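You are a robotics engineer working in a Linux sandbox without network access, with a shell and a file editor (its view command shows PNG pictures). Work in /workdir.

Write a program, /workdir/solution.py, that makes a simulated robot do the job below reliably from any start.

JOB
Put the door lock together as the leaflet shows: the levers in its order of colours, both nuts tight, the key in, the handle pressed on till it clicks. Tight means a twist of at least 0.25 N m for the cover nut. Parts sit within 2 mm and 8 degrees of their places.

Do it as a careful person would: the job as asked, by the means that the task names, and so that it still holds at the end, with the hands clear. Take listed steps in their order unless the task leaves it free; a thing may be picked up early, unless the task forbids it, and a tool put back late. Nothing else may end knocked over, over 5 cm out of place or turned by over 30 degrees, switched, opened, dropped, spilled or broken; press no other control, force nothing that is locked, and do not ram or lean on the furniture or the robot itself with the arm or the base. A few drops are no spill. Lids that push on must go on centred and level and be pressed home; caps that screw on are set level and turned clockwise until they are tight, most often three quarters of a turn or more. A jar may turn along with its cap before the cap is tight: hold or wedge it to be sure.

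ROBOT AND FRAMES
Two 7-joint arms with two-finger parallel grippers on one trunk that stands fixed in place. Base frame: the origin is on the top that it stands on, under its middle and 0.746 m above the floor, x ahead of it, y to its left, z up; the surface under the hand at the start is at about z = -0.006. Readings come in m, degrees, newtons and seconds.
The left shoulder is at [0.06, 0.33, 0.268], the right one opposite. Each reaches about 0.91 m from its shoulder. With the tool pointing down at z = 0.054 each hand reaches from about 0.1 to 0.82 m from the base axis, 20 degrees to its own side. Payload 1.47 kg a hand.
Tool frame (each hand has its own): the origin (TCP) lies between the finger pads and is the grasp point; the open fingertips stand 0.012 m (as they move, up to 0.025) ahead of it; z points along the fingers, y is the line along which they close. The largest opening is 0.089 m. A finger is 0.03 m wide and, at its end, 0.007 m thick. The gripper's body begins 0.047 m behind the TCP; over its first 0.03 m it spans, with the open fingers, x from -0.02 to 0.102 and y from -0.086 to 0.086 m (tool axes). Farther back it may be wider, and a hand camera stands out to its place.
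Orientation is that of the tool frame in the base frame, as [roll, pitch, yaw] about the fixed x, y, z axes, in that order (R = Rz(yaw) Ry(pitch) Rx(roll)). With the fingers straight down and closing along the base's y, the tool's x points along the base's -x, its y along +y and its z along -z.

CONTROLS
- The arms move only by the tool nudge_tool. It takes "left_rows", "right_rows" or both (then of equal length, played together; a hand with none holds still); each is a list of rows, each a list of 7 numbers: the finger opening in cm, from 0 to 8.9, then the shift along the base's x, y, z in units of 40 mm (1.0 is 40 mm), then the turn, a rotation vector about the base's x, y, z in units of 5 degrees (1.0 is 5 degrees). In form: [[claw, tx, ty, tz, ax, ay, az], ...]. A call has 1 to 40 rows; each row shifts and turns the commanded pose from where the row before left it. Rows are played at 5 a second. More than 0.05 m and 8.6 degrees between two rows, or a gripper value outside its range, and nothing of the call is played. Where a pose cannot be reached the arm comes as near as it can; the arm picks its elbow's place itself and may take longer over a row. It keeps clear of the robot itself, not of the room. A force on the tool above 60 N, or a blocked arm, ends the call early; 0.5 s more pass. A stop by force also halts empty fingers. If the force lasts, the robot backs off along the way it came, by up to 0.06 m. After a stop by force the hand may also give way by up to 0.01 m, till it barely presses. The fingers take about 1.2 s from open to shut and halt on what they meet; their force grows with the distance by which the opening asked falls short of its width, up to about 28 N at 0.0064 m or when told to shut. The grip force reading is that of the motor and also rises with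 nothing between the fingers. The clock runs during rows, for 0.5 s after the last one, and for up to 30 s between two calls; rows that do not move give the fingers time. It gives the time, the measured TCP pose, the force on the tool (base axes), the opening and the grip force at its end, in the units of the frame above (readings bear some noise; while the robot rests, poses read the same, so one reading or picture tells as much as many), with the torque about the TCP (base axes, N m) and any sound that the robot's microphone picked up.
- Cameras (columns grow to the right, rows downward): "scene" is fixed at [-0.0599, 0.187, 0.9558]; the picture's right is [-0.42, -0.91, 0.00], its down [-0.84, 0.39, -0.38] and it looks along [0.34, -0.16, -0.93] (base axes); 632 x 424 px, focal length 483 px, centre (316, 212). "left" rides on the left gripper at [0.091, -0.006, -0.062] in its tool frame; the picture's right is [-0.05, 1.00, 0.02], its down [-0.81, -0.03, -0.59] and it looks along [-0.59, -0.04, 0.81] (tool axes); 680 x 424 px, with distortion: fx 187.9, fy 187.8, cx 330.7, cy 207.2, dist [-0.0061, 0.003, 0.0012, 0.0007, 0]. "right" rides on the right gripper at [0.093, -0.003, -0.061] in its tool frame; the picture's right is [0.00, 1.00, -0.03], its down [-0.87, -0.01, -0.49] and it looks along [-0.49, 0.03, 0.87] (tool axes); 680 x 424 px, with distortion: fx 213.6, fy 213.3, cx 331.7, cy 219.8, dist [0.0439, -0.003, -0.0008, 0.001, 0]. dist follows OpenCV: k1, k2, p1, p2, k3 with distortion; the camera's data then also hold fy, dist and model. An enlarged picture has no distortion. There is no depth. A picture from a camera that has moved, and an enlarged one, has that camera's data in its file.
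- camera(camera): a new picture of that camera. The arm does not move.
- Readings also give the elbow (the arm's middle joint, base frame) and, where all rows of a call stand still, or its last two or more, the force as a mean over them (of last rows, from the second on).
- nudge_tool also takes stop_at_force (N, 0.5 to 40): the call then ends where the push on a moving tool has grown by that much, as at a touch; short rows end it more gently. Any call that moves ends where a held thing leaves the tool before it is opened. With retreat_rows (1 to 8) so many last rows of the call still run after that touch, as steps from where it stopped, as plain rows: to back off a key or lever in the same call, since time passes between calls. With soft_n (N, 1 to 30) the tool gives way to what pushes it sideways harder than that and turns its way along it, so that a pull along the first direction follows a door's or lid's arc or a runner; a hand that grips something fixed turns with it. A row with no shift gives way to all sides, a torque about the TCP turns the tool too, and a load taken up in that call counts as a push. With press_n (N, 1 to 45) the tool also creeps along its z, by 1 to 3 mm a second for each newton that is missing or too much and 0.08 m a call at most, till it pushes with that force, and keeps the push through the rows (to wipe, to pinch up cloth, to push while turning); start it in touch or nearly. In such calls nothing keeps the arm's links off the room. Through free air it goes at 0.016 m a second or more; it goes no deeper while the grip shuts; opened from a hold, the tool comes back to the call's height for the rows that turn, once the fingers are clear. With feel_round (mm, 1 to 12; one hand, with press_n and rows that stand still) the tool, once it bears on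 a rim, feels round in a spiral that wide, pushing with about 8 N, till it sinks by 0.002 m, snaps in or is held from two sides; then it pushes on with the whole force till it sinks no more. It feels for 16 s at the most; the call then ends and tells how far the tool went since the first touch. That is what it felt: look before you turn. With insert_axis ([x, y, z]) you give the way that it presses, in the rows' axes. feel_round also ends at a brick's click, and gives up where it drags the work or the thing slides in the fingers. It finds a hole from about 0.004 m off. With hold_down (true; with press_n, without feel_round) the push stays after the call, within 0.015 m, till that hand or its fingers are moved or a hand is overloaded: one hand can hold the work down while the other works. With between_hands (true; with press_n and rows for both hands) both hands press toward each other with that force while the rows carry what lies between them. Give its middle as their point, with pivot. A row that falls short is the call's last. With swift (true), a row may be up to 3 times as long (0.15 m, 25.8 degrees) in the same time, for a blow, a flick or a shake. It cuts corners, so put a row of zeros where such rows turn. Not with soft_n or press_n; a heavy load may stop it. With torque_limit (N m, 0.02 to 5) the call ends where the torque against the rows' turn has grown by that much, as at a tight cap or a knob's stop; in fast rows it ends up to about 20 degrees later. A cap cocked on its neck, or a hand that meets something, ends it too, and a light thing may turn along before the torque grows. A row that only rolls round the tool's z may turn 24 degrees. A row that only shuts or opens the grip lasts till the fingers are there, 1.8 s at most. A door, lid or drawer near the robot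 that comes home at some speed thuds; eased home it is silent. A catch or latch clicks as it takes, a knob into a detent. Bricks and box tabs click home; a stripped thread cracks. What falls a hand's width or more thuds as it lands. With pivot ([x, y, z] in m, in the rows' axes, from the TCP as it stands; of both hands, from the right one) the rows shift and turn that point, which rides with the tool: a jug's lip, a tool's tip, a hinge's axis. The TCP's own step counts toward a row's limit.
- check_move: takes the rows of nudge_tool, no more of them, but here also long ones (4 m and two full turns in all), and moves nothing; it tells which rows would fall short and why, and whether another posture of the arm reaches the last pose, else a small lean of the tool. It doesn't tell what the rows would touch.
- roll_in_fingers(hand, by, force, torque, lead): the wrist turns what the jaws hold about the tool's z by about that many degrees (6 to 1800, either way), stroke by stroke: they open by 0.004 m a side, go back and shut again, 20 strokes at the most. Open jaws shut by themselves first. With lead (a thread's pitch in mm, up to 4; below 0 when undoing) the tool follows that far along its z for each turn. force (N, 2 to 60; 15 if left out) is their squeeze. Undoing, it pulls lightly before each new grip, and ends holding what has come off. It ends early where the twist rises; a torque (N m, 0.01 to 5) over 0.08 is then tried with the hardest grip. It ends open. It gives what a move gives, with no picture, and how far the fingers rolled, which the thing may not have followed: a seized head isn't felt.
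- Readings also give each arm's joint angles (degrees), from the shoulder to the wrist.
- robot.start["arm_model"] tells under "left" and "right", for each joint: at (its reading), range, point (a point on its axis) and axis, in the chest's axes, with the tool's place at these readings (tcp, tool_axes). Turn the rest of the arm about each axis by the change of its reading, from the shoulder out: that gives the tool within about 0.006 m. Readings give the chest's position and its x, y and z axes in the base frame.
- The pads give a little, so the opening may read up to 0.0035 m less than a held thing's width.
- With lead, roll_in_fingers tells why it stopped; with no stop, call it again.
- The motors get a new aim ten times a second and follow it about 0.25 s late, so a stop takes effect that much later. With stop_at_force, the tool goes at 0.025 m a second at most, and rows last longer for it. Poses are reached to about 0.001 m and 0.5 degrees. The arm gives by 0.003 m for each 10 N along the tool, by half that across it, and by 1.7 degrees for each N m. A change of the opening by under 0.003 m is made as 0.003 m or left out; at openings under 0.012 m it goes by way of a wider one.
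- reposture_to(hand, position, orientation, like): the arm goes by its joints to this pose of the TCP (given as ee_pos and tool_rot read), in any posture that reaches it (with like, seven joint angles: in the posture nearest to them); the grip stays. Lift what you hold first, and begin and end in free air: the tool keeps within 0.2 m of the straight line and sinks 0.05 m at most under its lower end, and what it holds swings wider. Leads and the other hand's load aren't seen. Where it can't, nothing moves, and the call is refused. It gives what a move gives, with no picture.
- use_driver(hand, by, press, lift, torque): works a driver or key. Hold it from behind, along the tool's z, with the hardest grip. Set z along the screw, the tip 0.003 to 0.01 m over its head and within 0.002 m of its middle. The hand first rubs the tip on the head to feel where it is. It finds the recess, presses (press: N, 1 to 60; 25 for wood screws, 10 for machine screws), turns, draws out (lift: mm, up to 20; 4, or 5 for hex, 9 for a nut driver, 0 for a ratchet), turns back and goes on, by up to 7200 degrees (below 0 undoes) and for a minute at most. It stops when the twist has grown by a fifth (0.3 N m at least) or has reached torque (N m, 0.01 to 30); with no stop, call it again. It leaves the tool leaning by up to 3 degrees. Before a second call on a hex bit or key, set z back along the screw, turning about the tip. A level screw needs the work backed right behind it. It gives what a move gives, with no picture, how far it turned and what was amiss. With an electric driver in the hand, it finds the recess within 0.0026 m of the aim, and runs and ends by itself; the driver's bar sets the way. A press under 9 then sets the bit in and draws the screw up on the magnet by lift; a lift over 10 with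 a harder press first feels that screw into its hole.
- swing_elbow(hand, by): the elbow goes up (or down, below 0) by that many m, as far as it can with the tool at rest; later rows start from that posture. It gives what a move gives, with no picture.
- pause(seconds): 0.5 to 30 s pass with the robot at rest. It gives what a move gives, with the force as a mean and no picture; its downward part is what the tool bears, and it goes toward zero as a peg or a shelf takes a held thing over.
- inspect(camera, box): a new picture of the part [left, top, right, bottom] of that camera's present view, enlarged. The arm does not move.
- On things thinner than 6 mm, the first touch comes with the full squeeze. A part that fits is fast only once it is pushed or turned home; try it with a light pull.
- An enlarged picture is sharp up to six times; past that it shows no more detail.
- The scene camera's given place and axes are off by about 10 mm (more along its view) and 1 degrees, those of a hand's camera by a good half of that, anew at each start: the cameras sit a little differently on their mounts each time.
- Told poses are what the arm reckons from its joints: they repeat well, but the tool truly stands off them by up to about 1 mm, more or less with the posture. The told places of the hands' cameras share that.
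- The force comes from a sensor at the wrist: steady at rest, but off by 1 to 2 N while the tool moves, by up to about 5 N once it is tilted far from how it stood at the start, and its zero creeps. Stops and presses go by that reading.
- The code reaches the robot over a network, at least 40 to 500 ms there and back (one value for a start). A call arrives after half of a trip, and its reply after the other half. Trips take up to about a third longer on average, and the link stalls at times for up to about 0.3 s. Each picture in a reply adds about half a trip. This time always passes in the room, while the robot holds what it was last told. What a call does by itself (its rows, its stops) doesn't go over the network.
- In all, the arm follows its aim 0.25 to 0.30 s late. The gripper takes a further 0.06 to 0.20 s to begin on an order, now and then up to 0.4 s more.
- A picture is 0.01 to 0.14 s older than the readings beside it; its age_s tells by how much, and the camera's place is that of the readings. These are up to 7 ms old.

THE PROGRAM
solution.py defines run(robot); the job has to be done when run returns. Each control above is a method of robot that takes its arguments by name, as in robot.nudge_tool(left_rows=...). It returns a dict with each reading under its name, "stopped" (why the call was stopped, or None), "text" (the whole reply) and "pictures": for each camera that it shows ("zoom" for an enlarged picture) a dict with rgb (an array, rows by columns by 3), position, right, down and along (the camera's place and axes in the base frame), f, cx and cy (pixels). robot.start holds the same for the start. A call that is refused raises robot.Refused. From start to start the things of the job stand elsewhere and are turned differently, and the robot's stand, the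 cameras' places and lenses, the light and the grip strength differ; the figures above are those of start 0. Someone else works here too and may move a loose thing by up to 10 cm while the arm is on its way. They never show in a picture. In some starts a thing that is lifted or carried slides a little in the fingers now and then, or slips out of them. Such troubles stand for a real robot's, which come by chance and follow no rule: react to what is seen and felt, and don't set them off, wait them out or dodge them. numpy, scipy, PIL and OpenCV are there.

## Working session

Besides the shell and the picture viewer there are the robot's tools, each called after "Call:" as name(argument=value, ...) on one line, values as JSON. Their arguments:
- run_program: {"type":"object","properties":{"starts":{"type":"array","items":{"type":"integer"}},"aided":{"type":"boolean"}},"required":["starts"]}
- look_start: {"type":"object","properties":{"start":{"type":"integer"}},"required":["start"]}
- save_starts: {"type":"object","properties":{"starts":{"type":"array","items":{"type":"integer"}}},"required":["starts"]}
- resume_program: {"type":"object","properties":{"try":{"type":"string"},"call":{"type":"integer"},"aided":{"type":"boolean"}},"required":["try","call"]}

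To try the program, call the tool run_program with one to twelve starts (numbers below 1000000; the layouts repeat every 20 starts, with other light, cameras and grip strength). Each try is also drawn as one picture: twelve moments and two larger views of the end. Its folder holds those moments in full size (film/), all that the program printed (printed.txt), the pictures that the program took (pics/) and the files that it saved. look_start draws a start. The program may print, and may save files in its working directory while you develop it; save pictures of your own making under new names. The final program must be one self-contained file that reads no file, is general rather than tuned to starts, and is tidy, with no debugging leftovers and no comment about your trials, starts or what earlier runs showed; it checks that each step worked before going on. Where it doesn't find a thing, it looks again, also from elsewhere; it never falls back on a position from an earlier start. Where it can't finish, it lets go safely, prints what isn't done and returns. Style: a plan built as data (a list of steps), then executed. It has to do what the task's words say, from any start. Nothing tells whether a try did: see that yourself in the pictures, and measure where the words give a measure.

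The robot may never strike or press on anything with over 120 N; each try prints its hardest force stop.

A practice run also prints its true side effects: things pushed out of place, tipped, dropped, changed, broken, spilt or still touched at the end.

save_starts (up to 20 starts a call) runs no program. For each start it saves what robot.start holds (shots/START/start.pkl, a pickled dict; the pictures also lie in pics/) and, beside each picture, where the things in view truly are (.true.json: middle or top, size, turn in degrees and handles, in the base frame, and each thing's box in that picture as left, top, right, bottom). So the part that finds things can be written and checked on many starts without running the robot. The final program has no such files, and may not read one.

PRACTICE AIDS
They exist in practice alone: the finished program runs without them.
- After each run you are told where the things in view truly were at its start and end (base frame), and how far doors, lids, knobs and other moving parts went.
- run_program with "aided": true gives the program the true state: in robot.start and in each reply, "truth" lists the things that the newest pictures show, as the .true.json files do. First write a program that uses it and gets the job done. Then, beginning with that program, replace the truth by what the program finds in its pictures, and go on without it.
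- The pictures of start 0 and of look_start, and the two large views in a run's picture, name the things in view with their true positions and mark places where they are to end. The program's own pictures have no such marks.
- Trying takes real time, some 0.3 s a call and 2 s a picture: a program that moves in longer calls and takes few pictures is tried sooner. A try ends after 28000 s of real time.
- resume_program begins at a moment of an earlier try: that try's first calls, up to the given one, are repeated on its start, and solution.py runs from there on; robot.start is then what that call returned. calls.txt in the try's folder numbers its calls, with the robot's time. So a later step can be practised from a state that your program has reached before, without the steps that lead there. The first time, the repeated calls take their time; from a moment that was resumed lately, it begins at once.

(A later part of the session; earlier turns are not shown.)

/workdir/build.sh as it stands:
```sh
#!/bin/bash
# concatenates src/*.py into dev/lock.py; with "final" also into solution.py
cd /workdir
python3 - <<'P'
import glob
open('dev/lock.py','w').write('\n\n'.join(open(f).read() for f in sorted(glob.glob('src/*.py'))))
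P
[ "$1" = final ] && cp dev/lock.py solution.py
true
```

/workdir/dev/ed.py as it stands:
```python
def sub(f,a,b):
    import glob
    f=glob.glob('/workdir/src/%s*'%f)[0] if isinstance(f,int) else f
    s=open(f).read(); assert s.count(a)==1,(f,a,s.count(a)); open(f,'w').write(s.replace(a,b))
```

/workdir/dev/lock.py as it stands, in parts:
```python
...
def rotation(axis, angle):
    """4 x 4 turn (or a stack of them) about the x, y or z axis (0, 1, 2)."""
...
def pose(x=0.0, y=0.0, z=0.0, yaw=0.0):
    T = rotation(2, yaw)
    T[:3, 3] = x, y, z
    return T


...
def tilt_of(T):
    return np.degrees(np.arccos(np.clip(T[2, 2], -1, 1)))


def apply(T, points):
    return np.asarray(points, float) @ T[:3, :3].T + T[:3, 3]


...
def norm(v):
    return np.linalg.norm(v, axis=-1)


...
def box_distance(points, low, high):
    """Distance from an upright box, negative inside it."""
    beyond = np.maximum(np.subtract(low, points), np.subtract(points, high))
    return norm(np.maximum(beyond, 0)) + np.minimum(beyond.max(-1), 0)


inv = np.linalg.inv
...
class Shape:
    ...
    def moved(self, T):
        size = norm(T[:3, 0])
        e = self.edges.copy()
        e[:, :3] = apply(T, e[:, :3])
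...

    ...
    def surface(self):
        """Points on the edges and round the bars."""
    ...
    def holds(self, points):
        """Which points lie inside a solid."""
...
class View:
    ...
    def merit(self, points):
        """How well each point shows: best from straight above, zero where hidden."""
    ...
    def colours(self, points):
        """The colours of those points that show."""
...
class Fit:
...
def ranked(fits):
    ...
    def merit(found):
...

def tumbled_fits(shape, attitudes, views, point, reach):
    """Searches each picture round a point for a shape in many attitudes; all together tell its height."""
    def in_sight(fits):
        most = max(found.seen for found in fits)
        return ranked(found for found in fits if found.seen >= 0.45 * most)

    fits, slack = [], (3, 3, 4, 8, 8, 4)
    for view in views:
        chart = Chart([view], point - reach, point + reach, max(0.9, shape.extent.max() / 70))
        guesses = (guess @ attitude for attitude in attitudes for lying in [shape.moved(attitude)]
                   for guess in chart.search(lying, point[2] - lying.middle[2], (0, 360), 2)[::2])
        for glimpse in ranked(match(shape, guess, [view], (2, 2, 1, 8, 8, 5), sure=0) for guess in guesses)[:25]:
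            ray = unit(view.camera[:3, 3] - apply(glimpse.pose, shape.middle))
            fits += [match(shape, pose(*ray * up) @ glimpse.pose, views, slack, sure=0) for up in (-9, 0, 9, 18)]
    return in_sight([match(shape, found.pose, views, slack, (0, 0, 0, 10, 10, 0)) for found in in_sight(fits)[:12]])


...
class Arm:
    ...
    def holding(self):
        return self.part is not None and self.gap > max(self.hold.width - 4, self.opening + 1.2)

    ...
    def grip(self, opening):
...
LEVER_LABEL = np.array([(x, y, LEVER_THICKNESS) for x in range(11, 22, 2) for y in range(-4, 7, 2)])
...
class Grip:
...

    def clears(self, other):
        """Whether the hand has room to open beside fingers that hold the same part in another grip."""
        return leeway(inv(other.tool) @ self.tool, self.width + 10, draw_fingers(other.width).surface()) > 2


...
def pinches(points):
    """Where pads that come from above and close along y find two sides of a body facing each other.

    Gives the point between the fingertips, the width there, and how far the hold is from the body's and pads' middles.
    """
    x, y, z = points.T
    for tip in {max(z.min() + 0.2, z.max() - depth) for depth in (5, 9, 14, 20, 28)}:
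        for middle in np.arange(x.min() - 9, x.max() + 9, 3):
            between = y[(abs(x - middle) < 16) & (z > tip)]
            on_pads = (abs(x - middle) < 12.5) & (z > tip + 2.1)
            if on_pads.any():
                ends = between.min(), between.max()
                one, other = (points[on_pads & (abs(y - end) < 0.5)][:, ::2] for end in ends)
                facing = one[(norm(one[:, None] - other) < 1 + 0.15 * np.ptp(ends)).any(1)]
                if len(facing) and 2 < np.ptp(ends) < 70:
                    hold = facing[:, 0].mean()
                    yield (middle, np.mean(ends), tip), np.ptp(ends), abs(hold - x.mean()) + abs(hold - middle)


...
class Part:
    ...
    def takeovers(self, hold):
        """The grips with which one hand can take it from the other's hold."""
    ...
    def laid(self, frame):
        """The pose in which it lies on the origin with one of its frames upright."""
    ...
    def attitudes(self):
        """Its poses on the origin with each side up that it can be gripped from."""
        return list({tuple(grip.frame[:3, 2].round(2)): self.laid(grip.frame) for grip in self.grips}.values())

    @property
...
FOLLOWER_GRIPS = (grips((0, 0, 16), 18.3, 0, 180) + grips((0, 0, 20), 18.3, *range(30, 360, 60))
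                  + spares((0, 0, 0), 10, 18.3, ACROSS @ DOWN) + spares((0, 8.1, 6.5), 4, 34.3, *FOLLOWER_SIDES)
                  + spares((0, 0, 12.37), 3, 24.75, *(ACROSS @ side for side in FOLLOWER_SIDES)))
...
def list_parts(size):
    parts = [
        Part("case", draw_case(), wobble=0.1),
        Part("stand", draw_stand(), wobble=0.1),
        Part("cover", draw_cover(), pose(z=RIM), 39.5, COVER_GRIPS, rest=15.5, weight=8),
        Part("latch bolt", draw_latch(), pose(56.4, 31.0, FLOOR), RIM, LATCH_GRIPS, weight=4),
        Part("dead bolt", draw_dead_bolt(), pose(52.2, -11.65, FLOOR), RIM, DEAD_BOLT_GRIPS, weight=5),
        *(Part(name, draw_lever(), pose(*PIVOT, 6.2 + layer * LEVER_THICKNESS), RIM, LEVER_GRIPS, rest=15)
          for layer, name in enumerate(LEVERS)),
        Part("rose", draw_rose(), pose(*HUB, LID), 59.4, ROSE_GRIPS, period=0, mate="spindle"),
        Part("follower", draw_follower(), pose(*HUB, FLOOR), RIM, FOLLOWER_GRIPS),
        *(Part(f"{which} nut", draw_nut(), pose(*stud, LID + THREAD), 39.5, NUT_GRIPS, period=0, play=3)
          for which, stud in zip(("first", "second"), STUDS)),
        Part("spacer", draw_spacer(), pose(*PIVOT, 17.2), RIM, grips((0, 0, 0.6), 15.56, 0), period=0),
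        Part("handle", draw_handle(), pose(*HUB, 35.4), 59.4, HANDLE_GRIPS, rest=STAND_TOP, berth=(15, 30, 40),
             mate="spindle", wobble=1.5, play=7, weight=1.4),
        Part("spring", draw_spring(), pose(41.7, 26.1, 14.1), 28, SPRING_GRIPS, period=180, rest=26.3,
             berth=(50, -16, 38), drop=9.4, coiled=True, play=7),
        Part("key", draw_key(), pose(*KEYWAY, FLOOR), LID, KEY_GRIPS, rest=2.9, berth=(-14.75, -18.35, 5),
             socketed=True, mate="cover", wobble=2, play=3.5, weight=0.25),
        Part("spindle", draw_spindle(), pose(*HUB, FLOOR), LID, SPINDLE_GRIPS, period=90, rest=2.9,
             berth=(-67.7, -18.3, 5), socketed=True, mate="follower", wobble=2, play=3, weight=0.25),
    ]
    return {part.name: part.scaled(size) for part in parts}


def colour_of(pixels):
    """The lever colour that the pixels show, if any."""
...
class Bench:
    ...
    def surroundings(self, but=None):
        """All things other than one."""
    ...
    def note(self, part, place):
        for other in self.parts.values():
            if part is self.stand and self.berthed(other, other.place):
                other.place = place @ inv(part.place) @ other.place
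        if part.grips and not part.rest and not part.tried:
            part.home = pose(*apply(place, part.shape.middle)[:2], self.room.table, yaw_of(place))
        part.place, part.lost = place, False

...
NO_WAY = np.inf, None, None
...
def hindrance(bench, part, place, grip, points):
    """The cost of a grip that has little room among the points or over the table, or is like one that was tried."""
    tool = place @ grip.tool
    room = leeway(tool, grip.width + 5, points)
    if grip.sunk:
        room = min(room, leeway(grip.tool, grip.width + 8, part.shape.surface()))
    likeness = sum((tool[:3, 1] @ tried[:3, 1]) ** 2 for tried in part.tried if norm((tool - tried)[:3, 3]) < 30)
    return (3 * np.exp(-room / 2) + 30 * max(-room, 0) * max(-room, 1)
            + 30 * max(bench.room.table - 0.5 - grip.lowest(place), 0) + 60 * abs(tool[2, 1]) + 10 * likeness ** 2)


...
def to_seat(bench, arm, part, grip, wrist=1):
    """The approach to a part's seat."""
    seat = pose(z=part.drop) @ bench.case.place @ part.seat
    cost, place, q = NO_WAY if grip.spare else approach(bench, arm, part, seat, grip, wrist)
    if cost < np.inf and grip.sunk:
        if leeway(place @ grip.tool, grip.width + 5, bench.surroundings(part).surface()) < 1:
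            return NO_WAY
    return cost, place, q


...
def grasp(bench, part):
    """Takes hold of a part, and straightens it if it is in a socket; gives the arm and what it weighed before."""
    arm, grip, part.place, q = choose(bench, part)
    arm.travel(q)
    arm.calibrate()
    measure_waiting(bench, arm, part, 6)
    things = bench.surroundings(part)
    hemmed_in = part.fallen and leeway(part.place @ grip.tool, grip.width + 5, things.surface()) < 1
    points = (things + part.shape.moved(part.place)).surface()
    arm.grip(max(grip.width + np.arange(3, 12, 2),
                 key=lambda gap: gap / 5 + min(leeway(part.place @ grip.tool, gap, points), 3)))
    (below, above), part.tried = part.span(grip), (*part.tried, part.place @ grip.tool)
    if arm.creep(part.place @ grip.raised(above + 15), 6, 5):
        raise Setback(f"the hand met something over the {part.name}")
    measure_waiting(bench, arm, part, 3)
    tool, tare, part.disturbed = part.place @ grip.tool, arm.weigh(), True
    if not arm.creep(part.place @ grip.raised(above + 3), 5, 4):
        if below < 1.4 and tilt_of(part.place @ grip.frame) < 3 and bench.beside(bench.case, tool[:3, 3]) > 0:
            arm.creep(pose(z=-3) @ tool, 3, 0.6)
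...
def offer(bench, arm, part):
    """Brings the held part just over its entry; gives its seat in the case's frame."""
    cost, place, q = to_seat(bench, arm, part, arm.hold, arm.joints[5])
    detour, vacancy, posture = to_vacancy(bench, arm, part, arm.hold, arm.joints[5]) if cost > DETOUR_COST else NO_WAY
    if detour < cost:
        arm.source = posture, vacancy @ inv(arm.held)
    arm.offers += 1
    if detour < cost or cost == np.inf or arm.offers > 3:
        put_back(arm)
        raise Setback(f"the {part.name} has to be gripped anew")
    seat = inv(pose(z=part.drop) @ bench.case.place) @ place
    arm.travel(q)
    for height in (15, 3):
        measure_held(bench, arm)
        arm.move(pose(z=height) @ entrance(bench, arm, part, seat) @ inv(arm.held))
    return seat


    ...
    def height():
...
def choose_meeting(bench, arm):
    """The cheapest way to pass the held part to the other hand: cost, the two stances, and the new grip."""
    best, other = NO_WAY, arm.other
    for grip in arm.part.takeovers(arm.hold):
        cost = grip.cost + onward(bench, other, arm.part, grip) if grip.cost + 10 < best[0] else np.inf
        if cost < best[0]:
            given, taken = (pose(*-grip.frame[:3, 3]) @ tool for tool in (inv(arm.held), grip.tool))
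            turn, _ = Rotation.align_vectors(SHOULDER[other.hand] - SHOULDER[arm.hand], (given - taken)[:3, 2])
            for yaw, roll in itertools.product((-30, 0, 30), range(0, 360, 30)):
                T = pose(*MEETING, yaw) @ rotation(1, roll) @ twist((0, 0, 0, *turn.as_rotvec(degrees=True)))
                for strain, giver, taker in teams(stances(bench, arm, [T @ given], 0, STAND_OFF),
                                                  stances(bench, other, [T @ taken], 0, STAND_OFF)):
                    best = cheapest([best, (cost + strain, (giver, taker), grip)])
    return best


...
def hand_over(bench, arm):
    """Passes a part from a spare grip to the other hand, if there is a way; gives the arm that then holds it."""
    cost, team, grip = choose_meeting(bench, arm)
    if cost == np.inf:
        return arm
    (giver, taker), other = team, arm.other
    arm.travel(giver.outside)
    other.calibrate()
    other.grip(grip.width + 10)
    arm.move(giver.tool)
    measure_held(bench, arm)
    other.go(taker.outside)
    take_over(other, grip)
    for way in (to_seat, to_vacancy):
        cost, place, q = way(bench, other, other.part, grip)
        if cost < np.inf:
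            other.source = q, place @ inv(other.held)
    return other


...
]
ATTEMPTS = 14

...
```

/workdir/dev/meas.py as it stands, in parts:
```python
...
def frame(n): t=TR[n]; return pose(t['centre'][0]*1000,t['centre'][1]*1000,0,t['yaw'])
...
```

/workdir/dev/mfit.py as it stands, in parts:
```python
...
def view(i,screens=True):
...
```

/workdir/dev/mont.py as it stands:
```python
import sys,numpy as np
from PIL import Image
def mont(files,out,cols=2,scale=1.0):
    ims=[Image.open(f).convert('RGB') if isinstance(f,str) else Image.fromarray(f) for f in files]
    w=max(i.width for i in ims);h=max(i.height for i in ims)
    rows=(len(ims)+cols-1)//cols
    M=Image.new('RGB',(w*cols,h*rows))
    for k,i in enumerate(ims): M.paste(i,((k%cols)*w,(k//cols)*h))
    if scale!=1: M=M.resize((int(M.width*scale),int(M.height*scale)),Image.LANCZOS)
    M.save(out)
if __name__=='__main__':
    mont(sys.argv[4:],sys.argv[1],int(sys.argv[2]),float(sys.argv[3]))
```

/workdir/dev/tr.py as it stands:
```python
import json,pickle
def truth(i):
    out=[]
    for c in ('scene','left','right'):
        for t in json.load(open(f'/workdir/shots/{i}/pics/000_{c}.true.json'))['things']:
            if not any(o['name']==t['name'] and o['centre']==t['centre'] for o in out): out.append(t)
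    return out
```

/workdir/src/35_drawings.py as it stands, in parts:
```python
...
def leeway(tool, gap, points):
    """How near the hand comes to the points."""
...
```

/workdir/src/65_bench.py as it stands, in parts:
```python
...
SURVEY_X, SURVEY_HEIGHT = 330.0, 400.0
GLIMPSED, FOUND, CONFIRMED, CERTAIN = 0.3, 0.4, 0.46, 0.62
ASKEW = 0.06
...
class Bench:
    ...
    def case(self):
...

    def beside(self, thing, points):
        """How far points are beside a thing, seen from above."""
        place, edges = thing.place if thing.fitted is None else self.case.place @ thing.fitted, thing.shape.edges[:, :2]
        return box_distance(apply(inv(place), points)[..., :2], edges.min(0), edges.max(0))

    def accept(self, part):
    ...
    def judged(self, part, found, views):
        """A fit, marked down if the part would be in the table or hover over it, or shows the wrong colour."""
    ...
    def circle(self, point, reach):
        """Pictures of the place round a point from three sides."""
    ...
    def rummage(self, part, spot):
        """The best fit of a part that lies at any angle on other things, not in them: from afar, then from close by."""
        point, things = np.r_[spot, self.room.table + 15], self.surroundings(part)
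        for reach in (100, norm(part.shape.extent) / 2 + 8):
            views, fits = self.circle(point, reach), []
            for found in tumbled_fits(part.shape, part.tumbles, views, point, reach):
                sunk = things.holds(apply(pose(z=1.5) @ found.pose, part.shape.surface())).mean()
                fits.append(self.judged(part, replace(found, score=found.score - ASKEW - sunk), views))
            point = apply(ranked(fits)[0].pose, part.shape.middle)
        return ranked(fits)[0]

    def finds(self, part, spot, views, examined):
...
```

```bash
cd /workdir && rm -rf dev/src_057 && cp -r src dev/src_057 && cat dev/ed.py dev/t55.py dev/ld.py && cat src/40_*.py | sed -n 60,163p
```

```text
def sub(f,a,b):
    import glob
    f=glob.glob('/workdir/src/%s*'%f)[0] if isinstance(f,int) else f
    s=open(f).read(); assert s.count(a)==1,(f,a,s.count(a)); open(f,'w').write(s.replace(a,b))
from ld import *
D=load(56,110); b=bench_at('056_start110','seek 79'); P=b.parts['follower']
V=lambda r:[unpack(D['views'][i]) for i in r]
def lying(P,R):
    p=apply(R,P.shape.surface()); return pose(*-(p.min(0)+p.max(0))[:2]/2,-p[:,2].min())@R
def tumbles(P,step):
    for tilt in np.arange(0,181,step):
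        for yaw in np.linspace(0,P.period,int(P.period/step*np.sin(np.radians(tilt)))+1,endpoint=False):
            yield lying(P,rotation(0,tilt)@pose(yaw=yaw))
class Stack(Chart):
    def __init__(s,views,*a):
        super().__init__(views,*a); s.charts=[Chart([v],*a) for v in views]
    def layer(s,level):
        if level not in s.layers: s.layers[level]=np.uint8(np.mean([c.layer(level) for c in s.charts],axis=0))
        return s.layers[level]
c=np.array([273,8,30.]);views=V([86,87,88])
for step,cell in((22.5,.8),(22.5,1.2),(30,1.2)):
    t=time.time();ch=Stack(views,c-45,c+45,cell);R=[]
    for A in tumbles(P,step):
        sh=P.shape.moved(A)
        for h in np.arange(2,30,5):
          for g in ch.search(sh,b.room.table+h,(0,360),1)[::2]:
            R.append(match(P.shape,g@A,views,(2,2,3,8,8,5),reach=3,sure=0))
    R.sort(key=lambda f:-f.score);print(step,cell,len(R),fmt(P,R,10),'%.0fs'%(time.time()-t))
    F=[match(P.shape,f.pose,views,(3,3,4,8,8,4),(0,0,0,10,10,0),sure=1) for f in R[:10]];print('   ',fmt(P,F,18),'%.0fs'%(time.time()-t))
    t=time.time();ALL=[]
    for v in views:
      ch=Chart([v],c-45,c+45,cell);R=[]
      for A in tumbles(P,step):
        for g in ch.search(P.shape.moved(A),b.room.table+12,(0,360),2)[::2]:
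            R.append(match(P.shape,g@A,[v],(2,2,1,8,8,5),reach=3,sure=0))
      R.sort(key=lambda f:-f.score)
      ALL+=[match(P.shape,pose(*k*(v.camera[:3,3]-apply(f.pose,P.shape.middle)))@f.pose,views,(3,3,4,8,8,4),sure=0) for f in R[:15] for k in(-.04,0,.04)]
    ALL.sort(key=lambda f:-f.score);print(' single',fmt(P,ALL,10))
    F=[match(P.shape,f.pose,views,(3,3,4,8,8,4),(0,0,0,10,10,0),sure=1) for f in ALL[:10]];print('   ',fmt(P,F,18),'%.0fs'%(time.time()-t))
from lock import *
import pickle,glob,time
from mont import mont
np.set_printoptions(precision=2,suppress=True,linewidth=170)
def unpack(d):
    v=View(np.ascontiguousarray(cv2.imdecode(d['jpg'],1)[...,::-1]),d['camera'],d['focal'],d['centre'],draw_fingers(d['gap']).weighted(0).moved(d['tool']),d['tool']);v.d=d;return v
def load(n,s=None):
    f=glob.glob('/workdir/runs/%03d_start%s/views.pkl'%(n,s or '*'))[0]; return pickle.load(open(f,'rb'))
def draw(shape,T,v,k=1,gam=1,im=None):
    if im is None: im=cv2.resize((255*(v.rgb/255.)**gam).astype(np.uint8),None,fx=k,fy=k,interpolation=cv2.INTER_CUBIC)
    P=Probes(*probe(shape,T,v,1))
    if len(P.points):
        b=P.nearest(np.zeros(len(P.points)),1.6*(.1+.5*P.pixel))[1]
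        for u,x in zip(v.project(apply(T,P.points)),b): cv2.circle(im,tuple(np.rint(((u+.5)*k-.5)*8).astype(int)),6,(0,255,0) if x>.5 else (255,0,0),-1,cv2.LINE_AA,3)
    return im
from tr import truth
def survey(s):
    f=sorted(glob.glob('/workdir/runs/00[679]_start%d/views.pkl'%s))[-1];D=pickle.load(open(f,'rb'))
    V=[unpack(d) for d in D['views']];T=truth(s%20)
    for d in D['views']:
        for t in d['truth'] or []:
            if not any(o['name']==t['name'] for o in T): T.append(t)
    TT={}
    for d in D['views'][::-1]+[D]:
        for t in d['truth'] or []:
            n=t['name']
            if n in TT and n=='cover nut' and norm(np.subtract(TT[n]['centre'],t['centre']))>.01: n+=' 2'
            TT.setdefault(n,t)
    return V,TT
def rectv(v,F,xr,yr,k=3,gam=.7):
    xs=np.arange(xr[0],xr[1],1/k);ys=np.arange(yr[1],yr[0],-1/k)
    P=np.stack([*np.meshgrid(xs,ys),np.zeros((len(ys),len(xs)))],-1)
    return np.uint8(255*(cv2.remap(v.rgb,v.project(apply(F,P)).astype(np.float32),None,cv2.INTER_CUBIC)/255)**gam)
def tpose(t,z=None): return pose(t['centre'][0]*1000,t['centre'][1]*1000,t['foot_top_z'][0]*1000 if z is None else z,t['yaw'])
def show(D,ids,out='a.png',cols=3,scale=1,gam=.7,plain=False):
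    ims=[]
    for i in ids:
        F=D['fits'][i];v=unpack(D['views'][F['views'][-1]])
        im=draw(Shape() if plain else Shape(F['shape'].edges.astype(float),F['shape'].solids).scaled(F['fit'].size),F['fit'].pose,v,1,gam)
        cv2.putText(im,'%d %s %.2f'%(i,F['name'],F['fit'].score),(4,20),0,.7,(0,255,255),2);ims.append(im)
    mont(ims,out,cols,scale)
def showv(D,ids,out='a.png',cols=3,scale=1,gam=.7):
    ims=[]
    for i in ids:
        im=np.uint8(255*(unpack(D['views'][i]).rgb/255)**gam);cv2.putText(im,'v%d'%i,(4,20),0,.7,(0,255,255),2);ims.append(im)
    mont(ims,out,cols,scale)
def ck(run,tag): return pickle.loads(pickle.load(open(glob.glob('/workdir/runs/%s*/ck.pkl'%run)[0],'rb'))[tag])
def showm(L,out='a.png',cols=3,scale=.75,gam=.7):
    """L: (run,start,view) -> best fit in that view"""
    ims=[];cache={}
    for r,s,n in L:
        if (r,s) not in cache: cache.clear();cache[r,s]=load(r,s)
        D=cache[r,s];v=unpack(D['views'][n]);Fs=[F for F in D['fits'] if F['views'][-1]==n]
        F=max(Fs,key=lambda F:F['fit'].score) if Fs else None
        im=draw(Shape(F['shape'].edges.astype(float),F['shape'].solids).scaled(F['fit'].size),F['fit'].pose,v,1,gam) if F else np.uint8(255*(v.rgb/255)**gam)
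        cv2.putText(im,'%d:%d %s'%(s,n,'%s %.2f'%(F['name'],F['fit'].score) if F else ''),(4,20),0,.7,(0,255,255),2);ims.append(im)
    mont(ims,out,cols,scale)
def bench_at(run,tag):
    C=ck(run,tag);b=C['bench'];new=list_parts(b.size)
    for n,p in new.items():
        for f in ('place','fitted','lost','colour','disturbed','tried','home','hemmed_in'):
            if hasattr(b.parts[n],f): setattr(p,f,getattr(b.parts[n],f))
    b.parts=new;return b
def fmt(P,R,n=6): return ' '.join('%.2f(%d,%d,%d t%d)'%(f.score,*apply(f.pose,P.shape.middle),tilt_of(f.pose)) for f in R[:n])
    p, t, w = Shape(edges[::stride], shape.solids).outline(eye)
    world = apply(T, p)
    keep = view.contains(view.project(world), 5) & ~view.screens.hides(world, view.camera[:3, 3], 1.0)
    p, t, w = p[keep], t[keep], w[keep] * stride
    if not len(p):
        return p, p, w, w, np.zeros((0, 5)), np.zeros((0, 5))
    m = unit(np.cross(t, eye - p))
    uv, ahead, aside = (view.project(apply(T, p + d)) for d in (0, 0.1 * t, 0.1 * m))
    along = unit(ahead - uv)
    across = along[:, ::-1] * (1, -1)
    rate = ((aside - uv) * across).sum(1) * 10
    across, pixel = across * np.sign(rate)[:, None], 1 / np.abs(rate)
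    n = int(np.clip(reach / np.median(pixel), 3, 60)) + 3
    steps = np.arange(-n, n + 1)
    grid = uv[:, None] + steps[:, None] * across[:, None]
    strips = [cv2.remap(view.tone, (grid + k * along[:, None]).astype(np.float32), None, cv2.INTER_LINEAR,
                        borderMode=cv2.BORDER_REPLICATE) for k in (-2, 0, 2)]
    mean = sum(strips) / 3
    slope = norm(mean[:, 2:] - mean[:, :-2]) / 2
    skew = norm(strips[2] - strips[0])[:, 2:-2] / 4
    left, mid, right = slope[:, :-2], slope[:, 1:-1], slope[:, 2:]
    peak = (mid > left) & (mid >= right)
    strength = peak * mid ** 2 / (mid ** 2 + 0.016 ** 2 + (2.5 * skew) ** 2) * (0.85 + 0.15 * np.tanh(mid / 0.1))
    offset = steps[2:-2] + peak * 0.5 * (left - right) / np.minimum(left - 2 * mid + right, -1e-9)
    best = np.arange(len(p))[:, None], np.argsort(-strength, axis=1)[:, :5]
    return p, m, w, pixel, offset[best] * pixel[:, None], strength[best]


def probe_all(shape, T, views, reach):
    return Probes(*map(np.concatenate, zip(*(probe(shape, T, view, reach) for view in views))))


@dataclass
class Fit:
    """A measured pose, the share of the shape's edges that the pictures bear out, and how much of it shows."""
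    pose: np.ndarray
    score: float = 0.0
    seen: float = 0.0
    size: float = 1.0


def ranked(fits):
    return sorted(fits, key=lambda found: -found.score)


def best_start(probes, J, reach, slack):
    """The shift and turn, on a coarse grid, that brings most probes onto an edge."""
    pick = slice(None, None, len(J) // 250 + 1)
    w, J = probes.weights[pick], J[pick] * slack
    gain, axes = np.linalg.eigh(J.T @ (J * w[:, None]) / w.sum())
    gain, axes = np.sqrt(np.maximum(gain[-3:], 1e-9)), axes[:, -3:]
    step = max(reach / 9, 0.2)
    spans = [np.arange(-n, n + 1) * step / g for g in gain for n in [int(min(0.7 * reach, 2.5 * g) / step)]]
    grid = np.stack(np.meshgrid(*spans), -1).reshape(-1, 3) @ axes.T
    bins = np.arange(-60, 61) * step / 3
    table = (probes.strengths[pick, :, None] * np.exp(-0.5 * ((probes.offsets[pick, :, None] - bins) / step) ** 2))
    index = np.clip(np.rint(grid @ J.T * 3 / step).astype(int) + 60, 0, 120)
    score = table.max(1)[np.arange(len(J)), index] @ w / w.sum() - 0.004 * norm(grid) ** 2
    return grid[score.argmax()] * slack, step


def fit(shape, guess, views, slack, reach=3.0, stretch=1e-6):
    """Lays a shape's edges onto the pictures' edges.

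    `slack` tells how far the guess may be off along and about the shape's axes, `stretch` how far its size.
    """
    slack = np.r_[slack, stretch]
    total = np.zeros(7)
    for stage, span in enumerate((reach, max(reach / 3, 1.0), 0.8)):
        probes = probe_all(shape.scaled(1 + total[6]), guess @ twist(total), views, span)
        if len(probes.points) < 12:
            return Fit(guess)
        p, m = probes.points, probes.normals
        J = np.c_[m, np.radians(np.cross(p, m)), (p * m).sum(1)]
        x, coarse = best_start(probes, J, reach, slack) if stage == 0 else (np.zeros(7), span / 3)
        fine = 0.1 + 0.5 * probes.pixel
        for blur in np.geomspace(1.5 * coarse, 0.03, 8):
            offset, belief = probes.nearest(J @ x, fine + blur)
            w = belief * probes.weights / (fine + blur) ** 2 / 8
            x = np.linalg.solve(J.T @ (J * w[:, None]) + np.diag(slack ** -2), J.T @ (w * offset) - total / slack ** 2)
        total += x
    belief = probes.nearest(J @ x, 1.6 * fine)[1]
    return Fit(guess @ twist(total), belief @ probes.weights / probes.weights.sum(), probes.weights.sum(), 1 + total[6])


def match(shape, guess, views, slack, spread=(0,) * 6, frame=None, reach=4.0, sure=0.72):
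    """Fits a shape; unless that fit is sure, also from guesses that lie off by `spread`, which have to fit better.

    Slack and spread go by the axes of `frame`, or else by the base's axes through the shape's middle.
    """
    def merit(found):
        off = twist_of(inv(frame) @ found.pose) / slack
        return found.score - 0.015 * np.log1p(off @ off) * max(50 / (found.seen + 1), 1) ** 2

    frame = pose(*apply(guess, shape.middle)) if frame is None else frame
    shape = shape.moved(inv(frame) @ guess)
    best = fit(shape, frame, views, slack, reach)
    if best.seen and best.score < sure:
        starts = itertools.product(*({-off, 0, off} for off in spread))
        other = max((fit(shape, frame @ twist(start), views, slack, reach) for start in starts), key=merit)
        for _ in range(2):
            other = fit(shape, other.pose, views, slack, reach)
            best = other if merit(other) > merit(best) + 0.03 else best
    return replace(best, pose=best.pose @ inv(frame) @ guess)
```

```bash
cd /workdir && grep -E "SEEK|EXAMINED|DROP|^== " runs/057_start134/log.txt | cut -c1-150 | awk '/RUMMAGED|SEEK|DROP|^== /' | head -70; grep -n "def leeway" -A14 src/35_*.py src/50_*.py
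```

```text
== set_in latch bolt call 46 cpu 55
== set_in follower call 76 cpu 59
   DROP follower (-20, -20, 30)
   SEEK follower 44
== set_in spring call 218 cpu 139
   DROP spring (0, -25, 0)
   SEEK spring 92
   EXAMINED/RUMMAGED spring at [250. -94.] -> 0.51 [236.7 -64.9  -0.6] up [ 0.07 -0.16 -0.98] low 2.4 v110 82s
   SEEK spring 114
   EXAMINED/RUMMAGED spring at [393. -80.] -> 0.53 [394.  -82.1  -6.1] up [-0.02  1.    0.  ] low -2.5 v132 86s
   SEEK spring 135
   EXAMINED/RUMMAGED spring at [395. -80.] -> 0.51 [393.8 -81.9  -6.6] up [ 0.01 -0.07  1.  ] low -2.8 v153 89s
   EXAMINED/RUMMAGED spring at [273. -84.] -> 0.24 [ 249.7 -116.1    6.6] up [ 0.95 -0.1   0.29] low 2.3 v172 85s
== tuck_in spring call 441 cpu 677
== set_in dead bolt call 450 cpu 677
== set_in first lever call 484 cpu 679
   DROP first lever (10, -8, 60)
   SEEK first lever 198
   SEEK case 207
   SEEK first lever 214
   SEEK case 222
   SEEK first lever 229
   SEEK case 238
   SEEK first lever 245
   SEEK case 253
   SEEK first lever 260
   SEEK first lever 270
   DROP first lever (10, -32, 0)
   SEEK first lever 280
   SEEK case 289
   SEEK first lever 296
   EXAMINED/RUMMAGED first lever at [ 254. -107.] -> 0.38 [317.9 -20.8   3.7] up [-0.01  0.97 -0.23] low -0.2 v308 105s
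   EXAMINED/RUMMAGED first lever at [289. -73.] -> 0.00 [350.6 -85.3   2.9] up [-0.02  1.    0.02] low -1.3 v324 106s
   SEEK case 326
   SEEK first lever 333
src/35_drawings.py:37:def leeway(tool, gap, points):
src/35_drawings.py-38-    """How near the hand comes to the points."""
src/35_drawings.py-39-    points = apply(inv(tool), points)
src/35_drawings.py-40-    points[:, 1] = np.abs(points[:, 1])
src/35_drawings.py-41-    near = points[box_distance(points, (-20, 0, -100), (102, gap / 2 + 42, 25)) < 20]
src/35_drawings.py-42-    return box_distance(near[:, None], *hand_boxes(gap).swapaxes(0, 1)).min(initial=20)
src/35_drawings.py-43-
src/35_drawings.py-44-
src/35_drawings.py-45-def draw_case():
src/35_drawings.py-46-    walls = [(-72.5, -50.3), (69.94, -50.3), (69.94, -47.6), (-69.8, -47.6), (-69.8, 47.6), (69.94, 47.6),
src/35_drawings.py-47-             (69.94, 50.3), (-72.5, 50.3)]
src/35_drawings.py-48-    shape = box(-72.5, 72.5, -50.3, 50.3, 0, FLOOR) + prism(walls, FLOOR, RIM, skip=(1, 5))
src/35_drawings.py-49-    for *outline, top in ((69.94, 72.5, -50.3, -26.98, RIM), (69.94, 72.5, 3.61, 19.53, RIM),
src/35_drawings.py-50-                          (69.94, 72.5, 42.46, 50.3, RIM), (-5.43, 3.92, 31.2, 35.0, 12.12),
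src/35_drawings.py-51-                          (-5.43, 3.92, 42.37, 46.3, 12.12), (22.95, 27.04, 19.54, 32.58, 20.62),
```

```bash
cd /workdir/dev && cat > e58.py <<'E'
from ed import sub
# A
sub(60,'''        """Its poses on the origin with each side up that it can be gripped from."""
        return list({tuple(grip.frame[:3, 2].round(2)): self.laid(grip.frame) for grip in self.grips}.values())
''','''        """Its poses on the origin with each side up that it can be gripped from; a spring may roll onto any."""
        frames = [grip.frame for grip in self.grips] + [rotation(0, roll) for roll in (60, 120, 180) if self.coiled]
        return list({tuple(frame[:3, 2].round(2)): self.laid(frame) for frame in frames}.values())
''')
sub(65,'''        if part.grips and not part.rest and not part.tried:
''','''        if part.coiled:
            roll = rotation(0, np.degrees(np.arctan2(*place[2, 1:3])))
            part.shape, place = part.shape.moved(roll), place @ inv(roll)
        if part.grips and not part.rest and not part.tried:
''')
# B
sub(60,"(abs(x - middle) < 12.5) & (z > tip + 2.1)","(abs(x - middle) < 10.5) & (z > tip + 2.1)")
sub(55,"self.gap > max(self.hold.width - 4, self.opening + 1.2)","self.gap > max(self.hold.width - 4 - 3 * self.hold.spare, self.opening + 1.2)")
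# C
sub(60,'''    def clears(self, other):
''','''    def room(self, place, points):
        """How near the fingers come to the points while they close on the part at a place."""
        return min(leeway(place @ self.tool, self.width + slack, points) for slack in (0, 5))

    def as_held(self, held):
        """The same grip on a part that has this pose in the tool's frame."""
        return replace(self, frame=inv(self.tool @ held) @ self.frame)

    def clears(self, other):
''')
sub(70,'''    tool = place @ grip.tool
    room = leeway(tool, grip.width + 5, points)
''','''    tool, room = place @ grip.tool, grip.room(place, points)
''')
sub(70,'''    if cost < np.inf and grip.sunk:
        if leeway(place @ grip.tool, grip.width + 5, bench.surroundings(part).surface()) < 1:
            return NO_WAY
''','''    if cost < np.inf and grip.sunk and grip.room(place, bench.surroundings(part).surface()) < 1:
        return NO_WAY
''')
sub(70,'''    hemmed_in = part.fallen and leeway(part.place @ grip.tool, grip.width + 5, things.surface()) < 1
    points = (things + part.shape.moved(part.place)).surface()
    arm.grip(max(grip.width + np.arange(3, 12, 2),
''','''    hemmed_in = part.fallen and grip.room(part.place, things.surface()) < 1
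    points = (things + part.shape.moved(part.place)).surface()
    arm.grip(max(grip.width + np.arange(3, 6 if hemmed_in else 12, 2),
''')
E
grep -n "colour_fits\|def hand_boxes" ../src/*.py; sed -n 1,36p ../src/35_drawings.py; grep -n "def draw_stand" -A22 ../src/35_drawings.py; grep -n "def draw_spring" -A10 ../src/35_drawings.py; cat tp.py
```

```text
../src/35_drawings.py:29:def hand_boxes(gap):
../src/60_parts.py:197:    def colour_fits(self, T, views):
../src/65_bench.py:177:            if found.score > FOUND and part.colour_fits(found.pose, chart.views):
../src/65_bench.py:186:        return replace(found, score=(found.score - doubt) * part.colour_fits(found.pose, views))
../src/65_bench.py:225:            if new and found.score > GLIMPSED and part.colour_fits(found.pose, views):
# ---------------------------------------------------------------- the hand and the lock's parts, at nominal size

FLOOR, RIM, LID = 2.73, 24.57, 27.5
HUB, PIVOT, KEYWAY = (-50.23, 7.74), (-9.57, -11.64), (17.5, -34.3)
STUDS = (-17.32, 23.23), (55.32, -37.83)
STUMP = (-21.23, 0.0)
LEVER_THICKNESS = 2.75
THREAD = 6.3
STAND_TOP, HANDLE_TOP, SPRING_RADIUS = 20.7, 53.65, 5.65
LEAFLET_SLOPE = rotation(0, 60)
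LEAFLET_LABELS = (103.6, 240.3), (173.9, 240.3), (-178.6, 147.9), (-108.4, 147.9)


def fingertip(gap):
    """How far the fingertips stand ahead of the tool's origin at this opening."""
    return np.sqrt(55 ** 2 - (gap / 2 - 8.935) ** 2) - 30.04


@functools.lru_cache
def draw_fingers(gap):
    finger = (prism(rounded(1.4, 38.8, -14.6, 14.6, 2.85), 0, 2.05)
              + prism(rounded(0, 40, -15.85, 15.85, 4), 2.05, 7, skip=range(4, 11))
              + solid([rectangle(17, 50, -11, 11)], 7, 12.7) + solid([rectangle(37, 80, -19, 19)], 2, 24))
    finger = finger.moved(pose(0, gap / 2, fingertip(gap), 90) @ rotation(1, 90))
    return finger + finger.moved(pose(yaw=180))


@functools.lru_cache(1000)
def hand_boxes(gap):
    """Low and high corners of the boxes that enclose the hand's half on the side of positive y."""
    tip, y = fingertip(gap), gap / 2
    wedge = [[(-16, y, tip - 50), (16, y + 7.7 + 0.45 * up, tip - up)] for up in range(0, 36, 3)]
    return np.array(wedge + [[(-20, y, tip - 50), (20, y + 24, tip - 34)], [(-20, 0, -80), (20, y + 42, tip - 50)],
                             [(-20, 0, -100), (102, 45, -47)]])


150:def draw_stand():
151-    sockets = [rectangle(-73.2, -62, -23.9, -12.7), rectangle(-18.5, -11, -30.6, -13.8)]
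152-    return (prism(rectangle(-91.8, 91.8, -40.4, 51.8), 0, STAND_TOP, sockets)
153-            + box(34, 62.7, -28.3, -24.7, STAND_TOP, 23.7) + box(34, 62.7, -11.9, -8.3, STAND_TOP, 23.7)
154-            + box(-32.75, -23.3, 24, 44.3, STAND_TOP, 56.3))
155-
156-
157-def draw_leaflet():
158-    """The sheet, its grid of panels, and the finished lock in its last panel."""
159-    frames = [rectangle(-220, 220, 3.6, 320.4), rectangle(122.1, 197.9, 25.7, 80)]
160-    frames += [rectangle(-211.4, 211.4, 12.1, 288.2), rectangle(-211.4, 211.4, 104.3, 196.4)]
161-    frames += [rectangle(-141, -70.5, 12.1, 288.2), rectangle(0, 141, 104.3, 288.2),
162-               rectangle(70.5, 211.4, 12.1, 288.2)]
163-    return sum((marking(frame, 0, 3.0) for frame in frames), Shape()).moved(LEAFLET_SLOPE)
84:def draw_spring():
85-    turns = np.linspace(0, 10, 420)
86-    x = np.interp(turns, (0, 1.2, 8.8, 10), (-12.3, -11.26, 11.26, 12.3))
87-    coil = tube(np.c_[x, 4.8 * np.cos(2 * np.pi * turns), 4.8 * np.sin(2 * np.pi * turns)], 0.8).moved(rotation(0, 250))
88-    return coil + solid([disc(4.0)], -12, 12).moved(rotation(1, 90))
89-
90-
91-def draw_lever():
92-    """The belly and the gate differ from lever to lever, and are left out."""
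93-    outline = [(-7.6, -6.7), (-2.8, -11.5), (13.53, -12.45), (20.25, -9.5), (34, -9.5), (40.8, -12.45),
94-               (51.2, -12.45), (53.15, 0), (51.2, 12.45), (-2.8, 11.5), (-7.6, 6.7)]
"""offline planner test"""
from ld import *
import lock as K,sys
LEAF={20:(498,100,-88,.912),21:(521,-104,-107,.897),22:(482,-434,-92,1.026),23:(517,1,-93,.917),25:(549,27,-82,1.016),26:(510,-1,-96,1),27:(504,-325,-89,.967),28:(508,-329,-94,.977),29:(526,-93,-96,.887),30:(493,-49,-98,1),31:(579,-344,-89,1),34:(500,-153,-89,.906),35:(503,58,-86,.99),36:(457,-200,-86,.99),24:(509,10,-95,1)}
def truths(s):
    try: return pickle.load(open('tt%d.pkl'%s,'rb'))
    except Exception:
        T=survey(s)[1]
        for t in truth(s%20): T.setdefault(t['name'],t)
        pickle.dump(T,open('tt%d.pkl'%s,'wb'));return T
NAMES={'case':('lock case',0,0),'cover':('lock cover',0,0),'latch bolt':('latch bolt',-44,0),'dead bolt':('dead bolt',-19.5,0),'rose':('handle rose',0,0),'follower':('brass follower',0,8),'first nut':('cover nut',0,0),'second nut':('cover nut 2',0,0),'spacer':('nylon spacer',0,0),'handle':('door handle',-49,0),'spring':('coil spring',0,0),'key':('door key',0,0),'spindle':('square spindle',0,0),**{n:(c+' lock lever',22.8,0) for n,c in zip(LEVERS,LEVER_HUES)}}
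ORDER=['latch bolt','follower','spring','dead bolt']+LEVERS+['spacer','cover','first nut','second nut','key','spindle','rose','handle']
def make(s):
    T=truths(s);b=ck('033_start45','set_in latch bolt')['bench'];z=T['lock case']['foot_top_z'][0]*1000
    b.size=T['lock case']['size'][0]/.145;b.parts=list_parts(b.size);b.room=Room(table=z)
    for a in b.arms: a.room=b.room
    k,p=(np.array(T[n]['centre'])*1000 for n in('door key','square spindle'))
    st=pose(*k[:2],z,np.degrees(np.arctan2(*(k-p)[1::-1])))@pose(14.75,18.35);b.note(b.parts['stand'],st)
    for n,(m,x,y) in NAMES.items():
        P=b.parts[n]
        if m in T: b.note(P,tpose(T[m],z+P.rest)@pose(-x,-y))
        elif n=='handle': b.note(P,st@pose(60,30,P.rest))
    x,y,yaw,sz=LEAF.get(s,(520,b.case.place[1,3],-92,1));sh=pose(x,y,z,yaw)@LEAFLET_SLOPE
    b.room.blocks['leaflet']=sh,sz*np.array([-222,0,-300]),sz*np.array([222,322,0]);b.room.back=apply(sh,(0,322*sz,0))[0]+20
    b.fence();b.room.right=min(b.room.right,*(apply(p.place,p.shape.edges[:,:3])[:,1].min()-130 for p in b.parts.values() if not p.lost));return b
MOVES=[]
def follow(self,stations):
    for q in stations: self.readings[self.hand+'_joint angles']=q*JOINT_SIGN[self.hand];MOVES.append(q);self.tool=self.aim=link_poses(self.hand,q)[-1]
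if __name__=='__main__':
  Arm.follow=follow
  for s in map(int,sys.argv[1:]):
    b=make(s);o=[];t0=time.time();MOVES.clear()
    for n in ORDER:
        P=b.parts[n];nn=n[:3]+n[-1]
        if P.lost: continue
        try:
            arm,grip,place,q=choose(b,P);c1=approach(b,arm,P,place,grip,q[5])[0];c2,_,q2=to_seat(b,arm,P,grip,q[5]);c3=onward(b,arm,P,grip,q[5])
            if c3<c2: c2,_,q2=to_vacancy(b,arm,P,grip,q[5]);nn+='DETOUR'
            if c1>9 or c2>12 or grip.lean or grip.cost: o.append('%s:%s%.0f+%.0f(l%.0f)'%(nn,arm.hand[0]+('L%d '%grip.lean if grip.lean else '')+'S'*grip.spare+'F'*int(q[5]<0)+'f'*int(q2[5]<0),c1,c2,leeway(place@grip.tool,grip.width+5,b.surroundings(P).surface())))
            g=q;arm.travel(q);arm.part,arm.held=P,inv(grip.tool);g=q2;arm.travel(q2)
        except (Setback,Defeat) as e: o.append('%s:NOHAND'%nn if 'no hand' in str(e) else '\n   %s:NOWAY %s solo=%s %s->%s other %s\n'%(nn,arm.hand[0],bool(route(b.room,arm.hand,arm.joints,g,arm.load)),arm.joints.astype(int),g.astype(int),arm.other.joints.astype(int)))
        for a in b.arms: a.part=None
        P.fitted=P.seat;P.tried=(P.place@P.grips[0].tool,)
    print(s,'%.0fs %d moves'%(time.time()-t0,len(MOVES)),*o,flush=True)
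```

```bash
cd /workdir/dev && export OMP_NUM_THREADS=1 && (cd .. && ./build.sh) && (python3 tp.py 20 21 22 23 24 25 26 27 28 29 > tp_a0.txt & python3 tp.py 30 31 32 33 34 35 36 37 38 39 > tp_a1.txt; wait) && cat >> e58.py <<'E'
# D
sub(60,'''    def colour_fits(self, T, views):
        """Whether a labelled part shows the right colour at this pose; its back is yellow brass."""
        label = apply(T, LEVER_LABEL)
        shown = colour_of(max(views, key=lambda view: view.merit(label).sum()).colours(label))
        return self.colour is None or shown == (self.colour if tilt_of(T) < 90 else "yellow")

''','')
sub(65,'''    def beside(self, thing, points):
        """How far points are beside a thing, seen from above."""
        place, edges = thing.place if thing.fitted is None else self.case.place @ thing.fitted, thing.shape.edges[:, :2]
        return box_distance(apply(inv(place), points)[..., :2], edges.min(0), edges.max(0))
''','''    def place_of(self, thing):
        return thing.place if thing.fitted is None else self.case.place @ thing.fitted

    def beside(self, thing, points):
        """How far points are beside a thing, seen from above."""
        edges = thing.shape.edges[:, :2]
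        return box_distance(apply(inv(self.place_of(thing)), points)[..., :2], edges.min(0), edges.max(0))

    def colour_fits(self, part, T, views):
        """Whether a labelled part shows the right colour at this pose; its brass back is like the yellow one's face."""
        label = apply(T, LEVER_LABEL)
        shown = colour_of(max(views, key=lambda view: view.merit(label).sum()).colours(label))
        if part.colour is None or tilt_of(T) < 90:
            return part.colour in (None, shown)
        others = [other for other in self.parts.values() if other.colour == "yellow" and not other.lost]
        return shown == "yellow" and all(norm(apply(T - self.place_of(o), part.shape.middle)) > 8 for o in others)
''')
import re
f='/workdir/src/65_bench.py';s=open(f).read();open(f,'w').write(s.replace('part.colour_fits(','self.colour_fits(part, '))
# E
sub(72,'''    for grip in arm.part.takeovers(arm.hold):
''','''    for grip in arm.part.takeovers(arm.hold.as_held(arm.held)):
''')
sub(72,'''    cost, team, grip = choose_meeting(bench, arm)
''','''    arm.offers += 1
    cost, team, grip = choose_meeting(bench, arm) if arm.offers < 3 else NO_WAY
''')
# F
sub(45,'''def tumbled_fits(shape, attitudes, views, point, reach):
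    """Searches each picture round a point for a shape in many attitudes; all together tell its height."""
    def in_sight(fits):
        most = max(found.seen for found in fits)
        return ranked(found for found in fits if found.seen >= 0.45 * most)
''','''def tumbled_fits(shape, attitudes, views, point, reach, judge):
    """Searches each picture round a point for a shape in many attitudes; all together tell its height."""
    def in_sight(fits):
        most = max(found.seen for found in fits)
        return ranked(judge(found) for found in ranked(fits)[:150] if found.seen >= 0.45 * most)
''')
sub(65,'''        point, things = np.r_[spot, self.room.table + 15], self.surroundings(part)
        for reach in (100, norm(part.shape.extent) / 2 + 8):
            views, fits = self.circle(point, reach), []
            for found in tumbled_fits(part.shape, part.tumbles, views, point, reach):
                sunk = things.holds(apply(pose(z=1.5) @ found.pose, part.shape.surface())).mean()
                fits.append(self.judged(part, replace(found, score=found.score - ASKEW - sunk), views))
            point = apply(ranked(fits)[0].pose, part.shape.middle)
        return ranked(fits)[0]
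''','''        def judge(found):
            sunk = things.holds(apply(pose(z=1.5) @ found.pose, part.shape.surface())).mean()
            return self.judged(part, replace(found, score=found.score - ASKEW - sunk), views)

        point, things = np.r_[spot, self.room.table + 15], self.surroundings(part)
        for reach in (100, norm(part.shape.extent) / 2 + 8):
            views = self.circle(point, reach)
            best = tumbled_fits(part.shape, part.tumbles, views, point, reach, judge)[0]
            point = apply(best.pose, part.shape.middle)
        return best
''')
sub(45,"for found in ranked(fits)[:150] if","for found in fits if")
sub(65,"0.3, 0.4, 0.46, 0.62","0.3, 0.4, 0.46, 0.58")
# G
sub(60,"RIM, FOLLOWER_GRIPS),","RIM, FOLLOWER_GRIPS, play=2.7),")
sub(80,"ATTEMPTS = 14","ATTEMPTS = 16")
E
python3 e58.py && (cd .. && ./build.sh) && (python3 tp.py 20 21 22 23 24 25 26 27 28 29 > tp_b0.txt & python3 tp.py 30 31 32 33 34 35 36 37 38 39 > tp_b1.txt; wait); cat tp_a0.txt tp_a1.txt | cut -c1-260; echo; cat tp_b0.txt tp_b1.txt | cut -c1-260
```

```text
Still running in the background as job /tmp/bash_jobs.1000/185d191bf5a4 (pid 15987).
```

```bash
cat /tmp/bash_jobs.1000/185d191bf5a4/std{out,err}
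```

```text
20 31s 49 moves firr:r0+13(l20) spar:rL28 5+2(l20) covr:lL28 3+1(l20) sect:lL-45 7+1(l20)
21 25s 48 moves sprg:lL-1 83+3(l-2) covr:lL15 4+1(l20)
22 42s 41 moves firr:rL-20 2+7(l13) four:rL-20 3+5(l20) spar:r2+13(l18) keyy:r4+15(l20)
23 22s 47 moves sprg:lL15 2+3(l3) covr:lL15 7+1(l20)
24 28s 54 moves latt:l11+3(l20) sprg:lL-20 1+4(l3) firr:r3+13(l20) covr:lL15 7+1(l20) firt:rL15 3+0(l20)
25 23s 46 moves folr:rL-20 4+1(l20) sprg:lL-1 29+4(l-1) firr:r2+14(l19)
26 26s 62 moves sprg:lL-20 3+3(l3) firr:r1+13(l16) spar:rL15 4+2(l20) covr:lL15 10+0(l20)
27 40s 60 moves firr:rL-20 3+11(l20) secr:r5+14(l1) thir:r4+14(l20) four:r2+15(l20) covr:r3+15(l20) sect:lL-20 0+3(l20) keyy:rL15 7+7(l20)
28 57s 73 moves latt:r1+15(l20) folr:l1+13(l19) sprg:r2+14(l2) firr:l6+25(l20) secr:l0+15(l18) thir:l0+15(l20) four:l0+15(l20) spar:lL15 0+5(l20) covr:rL28 8+2(l20) sect:lL15 0+6(l20) keyy:rL15 7+11(l20) spie:r1+15(l20)
29 20s 47 moves
30 24s 44 moves folr:lL-45 6+2(l20) firr:r0+12(l9)
31 24s 58 moves firr:l1+13(l14)
32 21s 38 moves folr:lL-45 7+4(l20) firr:rL-20 8+4(l16)
33 22s 50 moves folr:lL28 4+2(l20)
34 25s 40 moves covr:l10+3(l20) sect:lL-20 5+0(l20)
35 29s 47 moves folrDETOUR:lL30 10+42(l20) sprg:lL-20 9+3(l0) firr:r0+13(l18)
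36 48s 84 moves deat:r1+13(l20) firr:lL-45 4+9(l15) thir:r2+14(l20) four:lL-45 7+7(l20) covr:rL28 4+7(l20) sect:lL-20 1+2(l20) keyy:rL15 7+7(l20) spie:r2+13(l17)
37 21s 44 moves firr:rL-20 4+6(l12)
38 26s 56 moves folr:lL-45 9+3(l20) firr:r1+12(l18) four:rL-20 8+4(l20) rose:rL-20 2+1(l20)
39 23s 52 moves firr:rL-45 9+5(l20)

20 35s 48 moves firr:rL-20 0+4(l20) spar:rL28 5+5(l20) covr:lL28 3+0(l20) sect:lL-45 7+1(l20)
21 30s 48 moves sprg:lL-1 112+5(l-2) firr:lL-20 1+3(l11) covr:lL15 4+1(l20)
22 47s 41 moves firr:rL-20 2+7(l13) four:rL-20 3+7(l20) spar:r2+13(l18) keyy:r4+15(l20)
23 27s 48 moves sprg:lL-20 4+26(l3) firr:rL-20 0+4(l20) covr:lL15 7+1(l20)
24 33s 56 moves latt:l11+3(l20) sprg:lL15 2+26(l2) firr:rL-45 3+6(l18) covr:lL15 7+1(l20) firt:rL15 3+0(l20)
25 27s 46 moves folr:rL-20 4+1(l20) sprg:lL-1 29+4(l-1) firr:r2+20(l19)
26 31s 60 moves sprg:lL15 2+18(l3) firr:rL-20 1+6(l17) spar:rL15 4+4(l20) covr:lL15 10+0(l20)
27 44s 60 moves firr:rL-20 3+11(l20) secr:r5+16(l1) thir:r4+16(l20) four:r2+17(l20) covr:r3+15(l20) sect:lL-20 0+3(l20) keyy:rL15 7+7(l20)
28 64s 76 moves latt:r1+15(l20) folr:l1+13(l19) sprg:r3+22(l2) firr:rL-45 5+14(l18) secr:l0+17(l18) thir:l0+17(l20) four:l0+17(l20) spar:lL15 0+7(l20) covr:rL28 8+2(l20) sect:lL15 0+6(l20) keyy:rL15 7+11(l20) spie:r1+15(l20)
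29 24s 47 moves firr:rL-20 2+5(l14)
30 29s 40 moves folr:lL-45 6+2(l20) firr:lL-20 2+5(l9)
31 28s 54 moves firr:rL-20 1+4(l14)
32 25s 38 moves folr:lL-45 7+4(l20) firr:rL-20 8+4(l16)
33 26s 58 moves folr:lL28 4+2(l20) firr:lL-20 2+4(l12)
34 30s 44 moves firr:rL-20 0+5(l14) covr:l10+3(l20) sect:lL-20 5+0(l20)
35 33s 44 moves folrDETOUR:lL30 10+42(l20) sprg:lL-1 3+3(l0) firr:lL-20 2+4(l17)
36 51s 84 moves deat:r1+13(l20) firr:lL-45 4+9(l15) thir:r2+16(l20) four:lL-45 7+8(l20) covr:rL28 4+7(l20) sect:lL-20 1+2(l20) keyy:rL15 7+7(l20) spie:r2+13(l17)
37 22s 44 moves firr:rL-20 4+6(l12)
38 30s 60 moves folr:lL-45 9+3(l20) firr:lL-20 2+6(l18) four:rL-20 8+6(l20) rose:rL-20 2+2(l20)
39 27s 52 moves firr:rL-45 9+6(l20)
```

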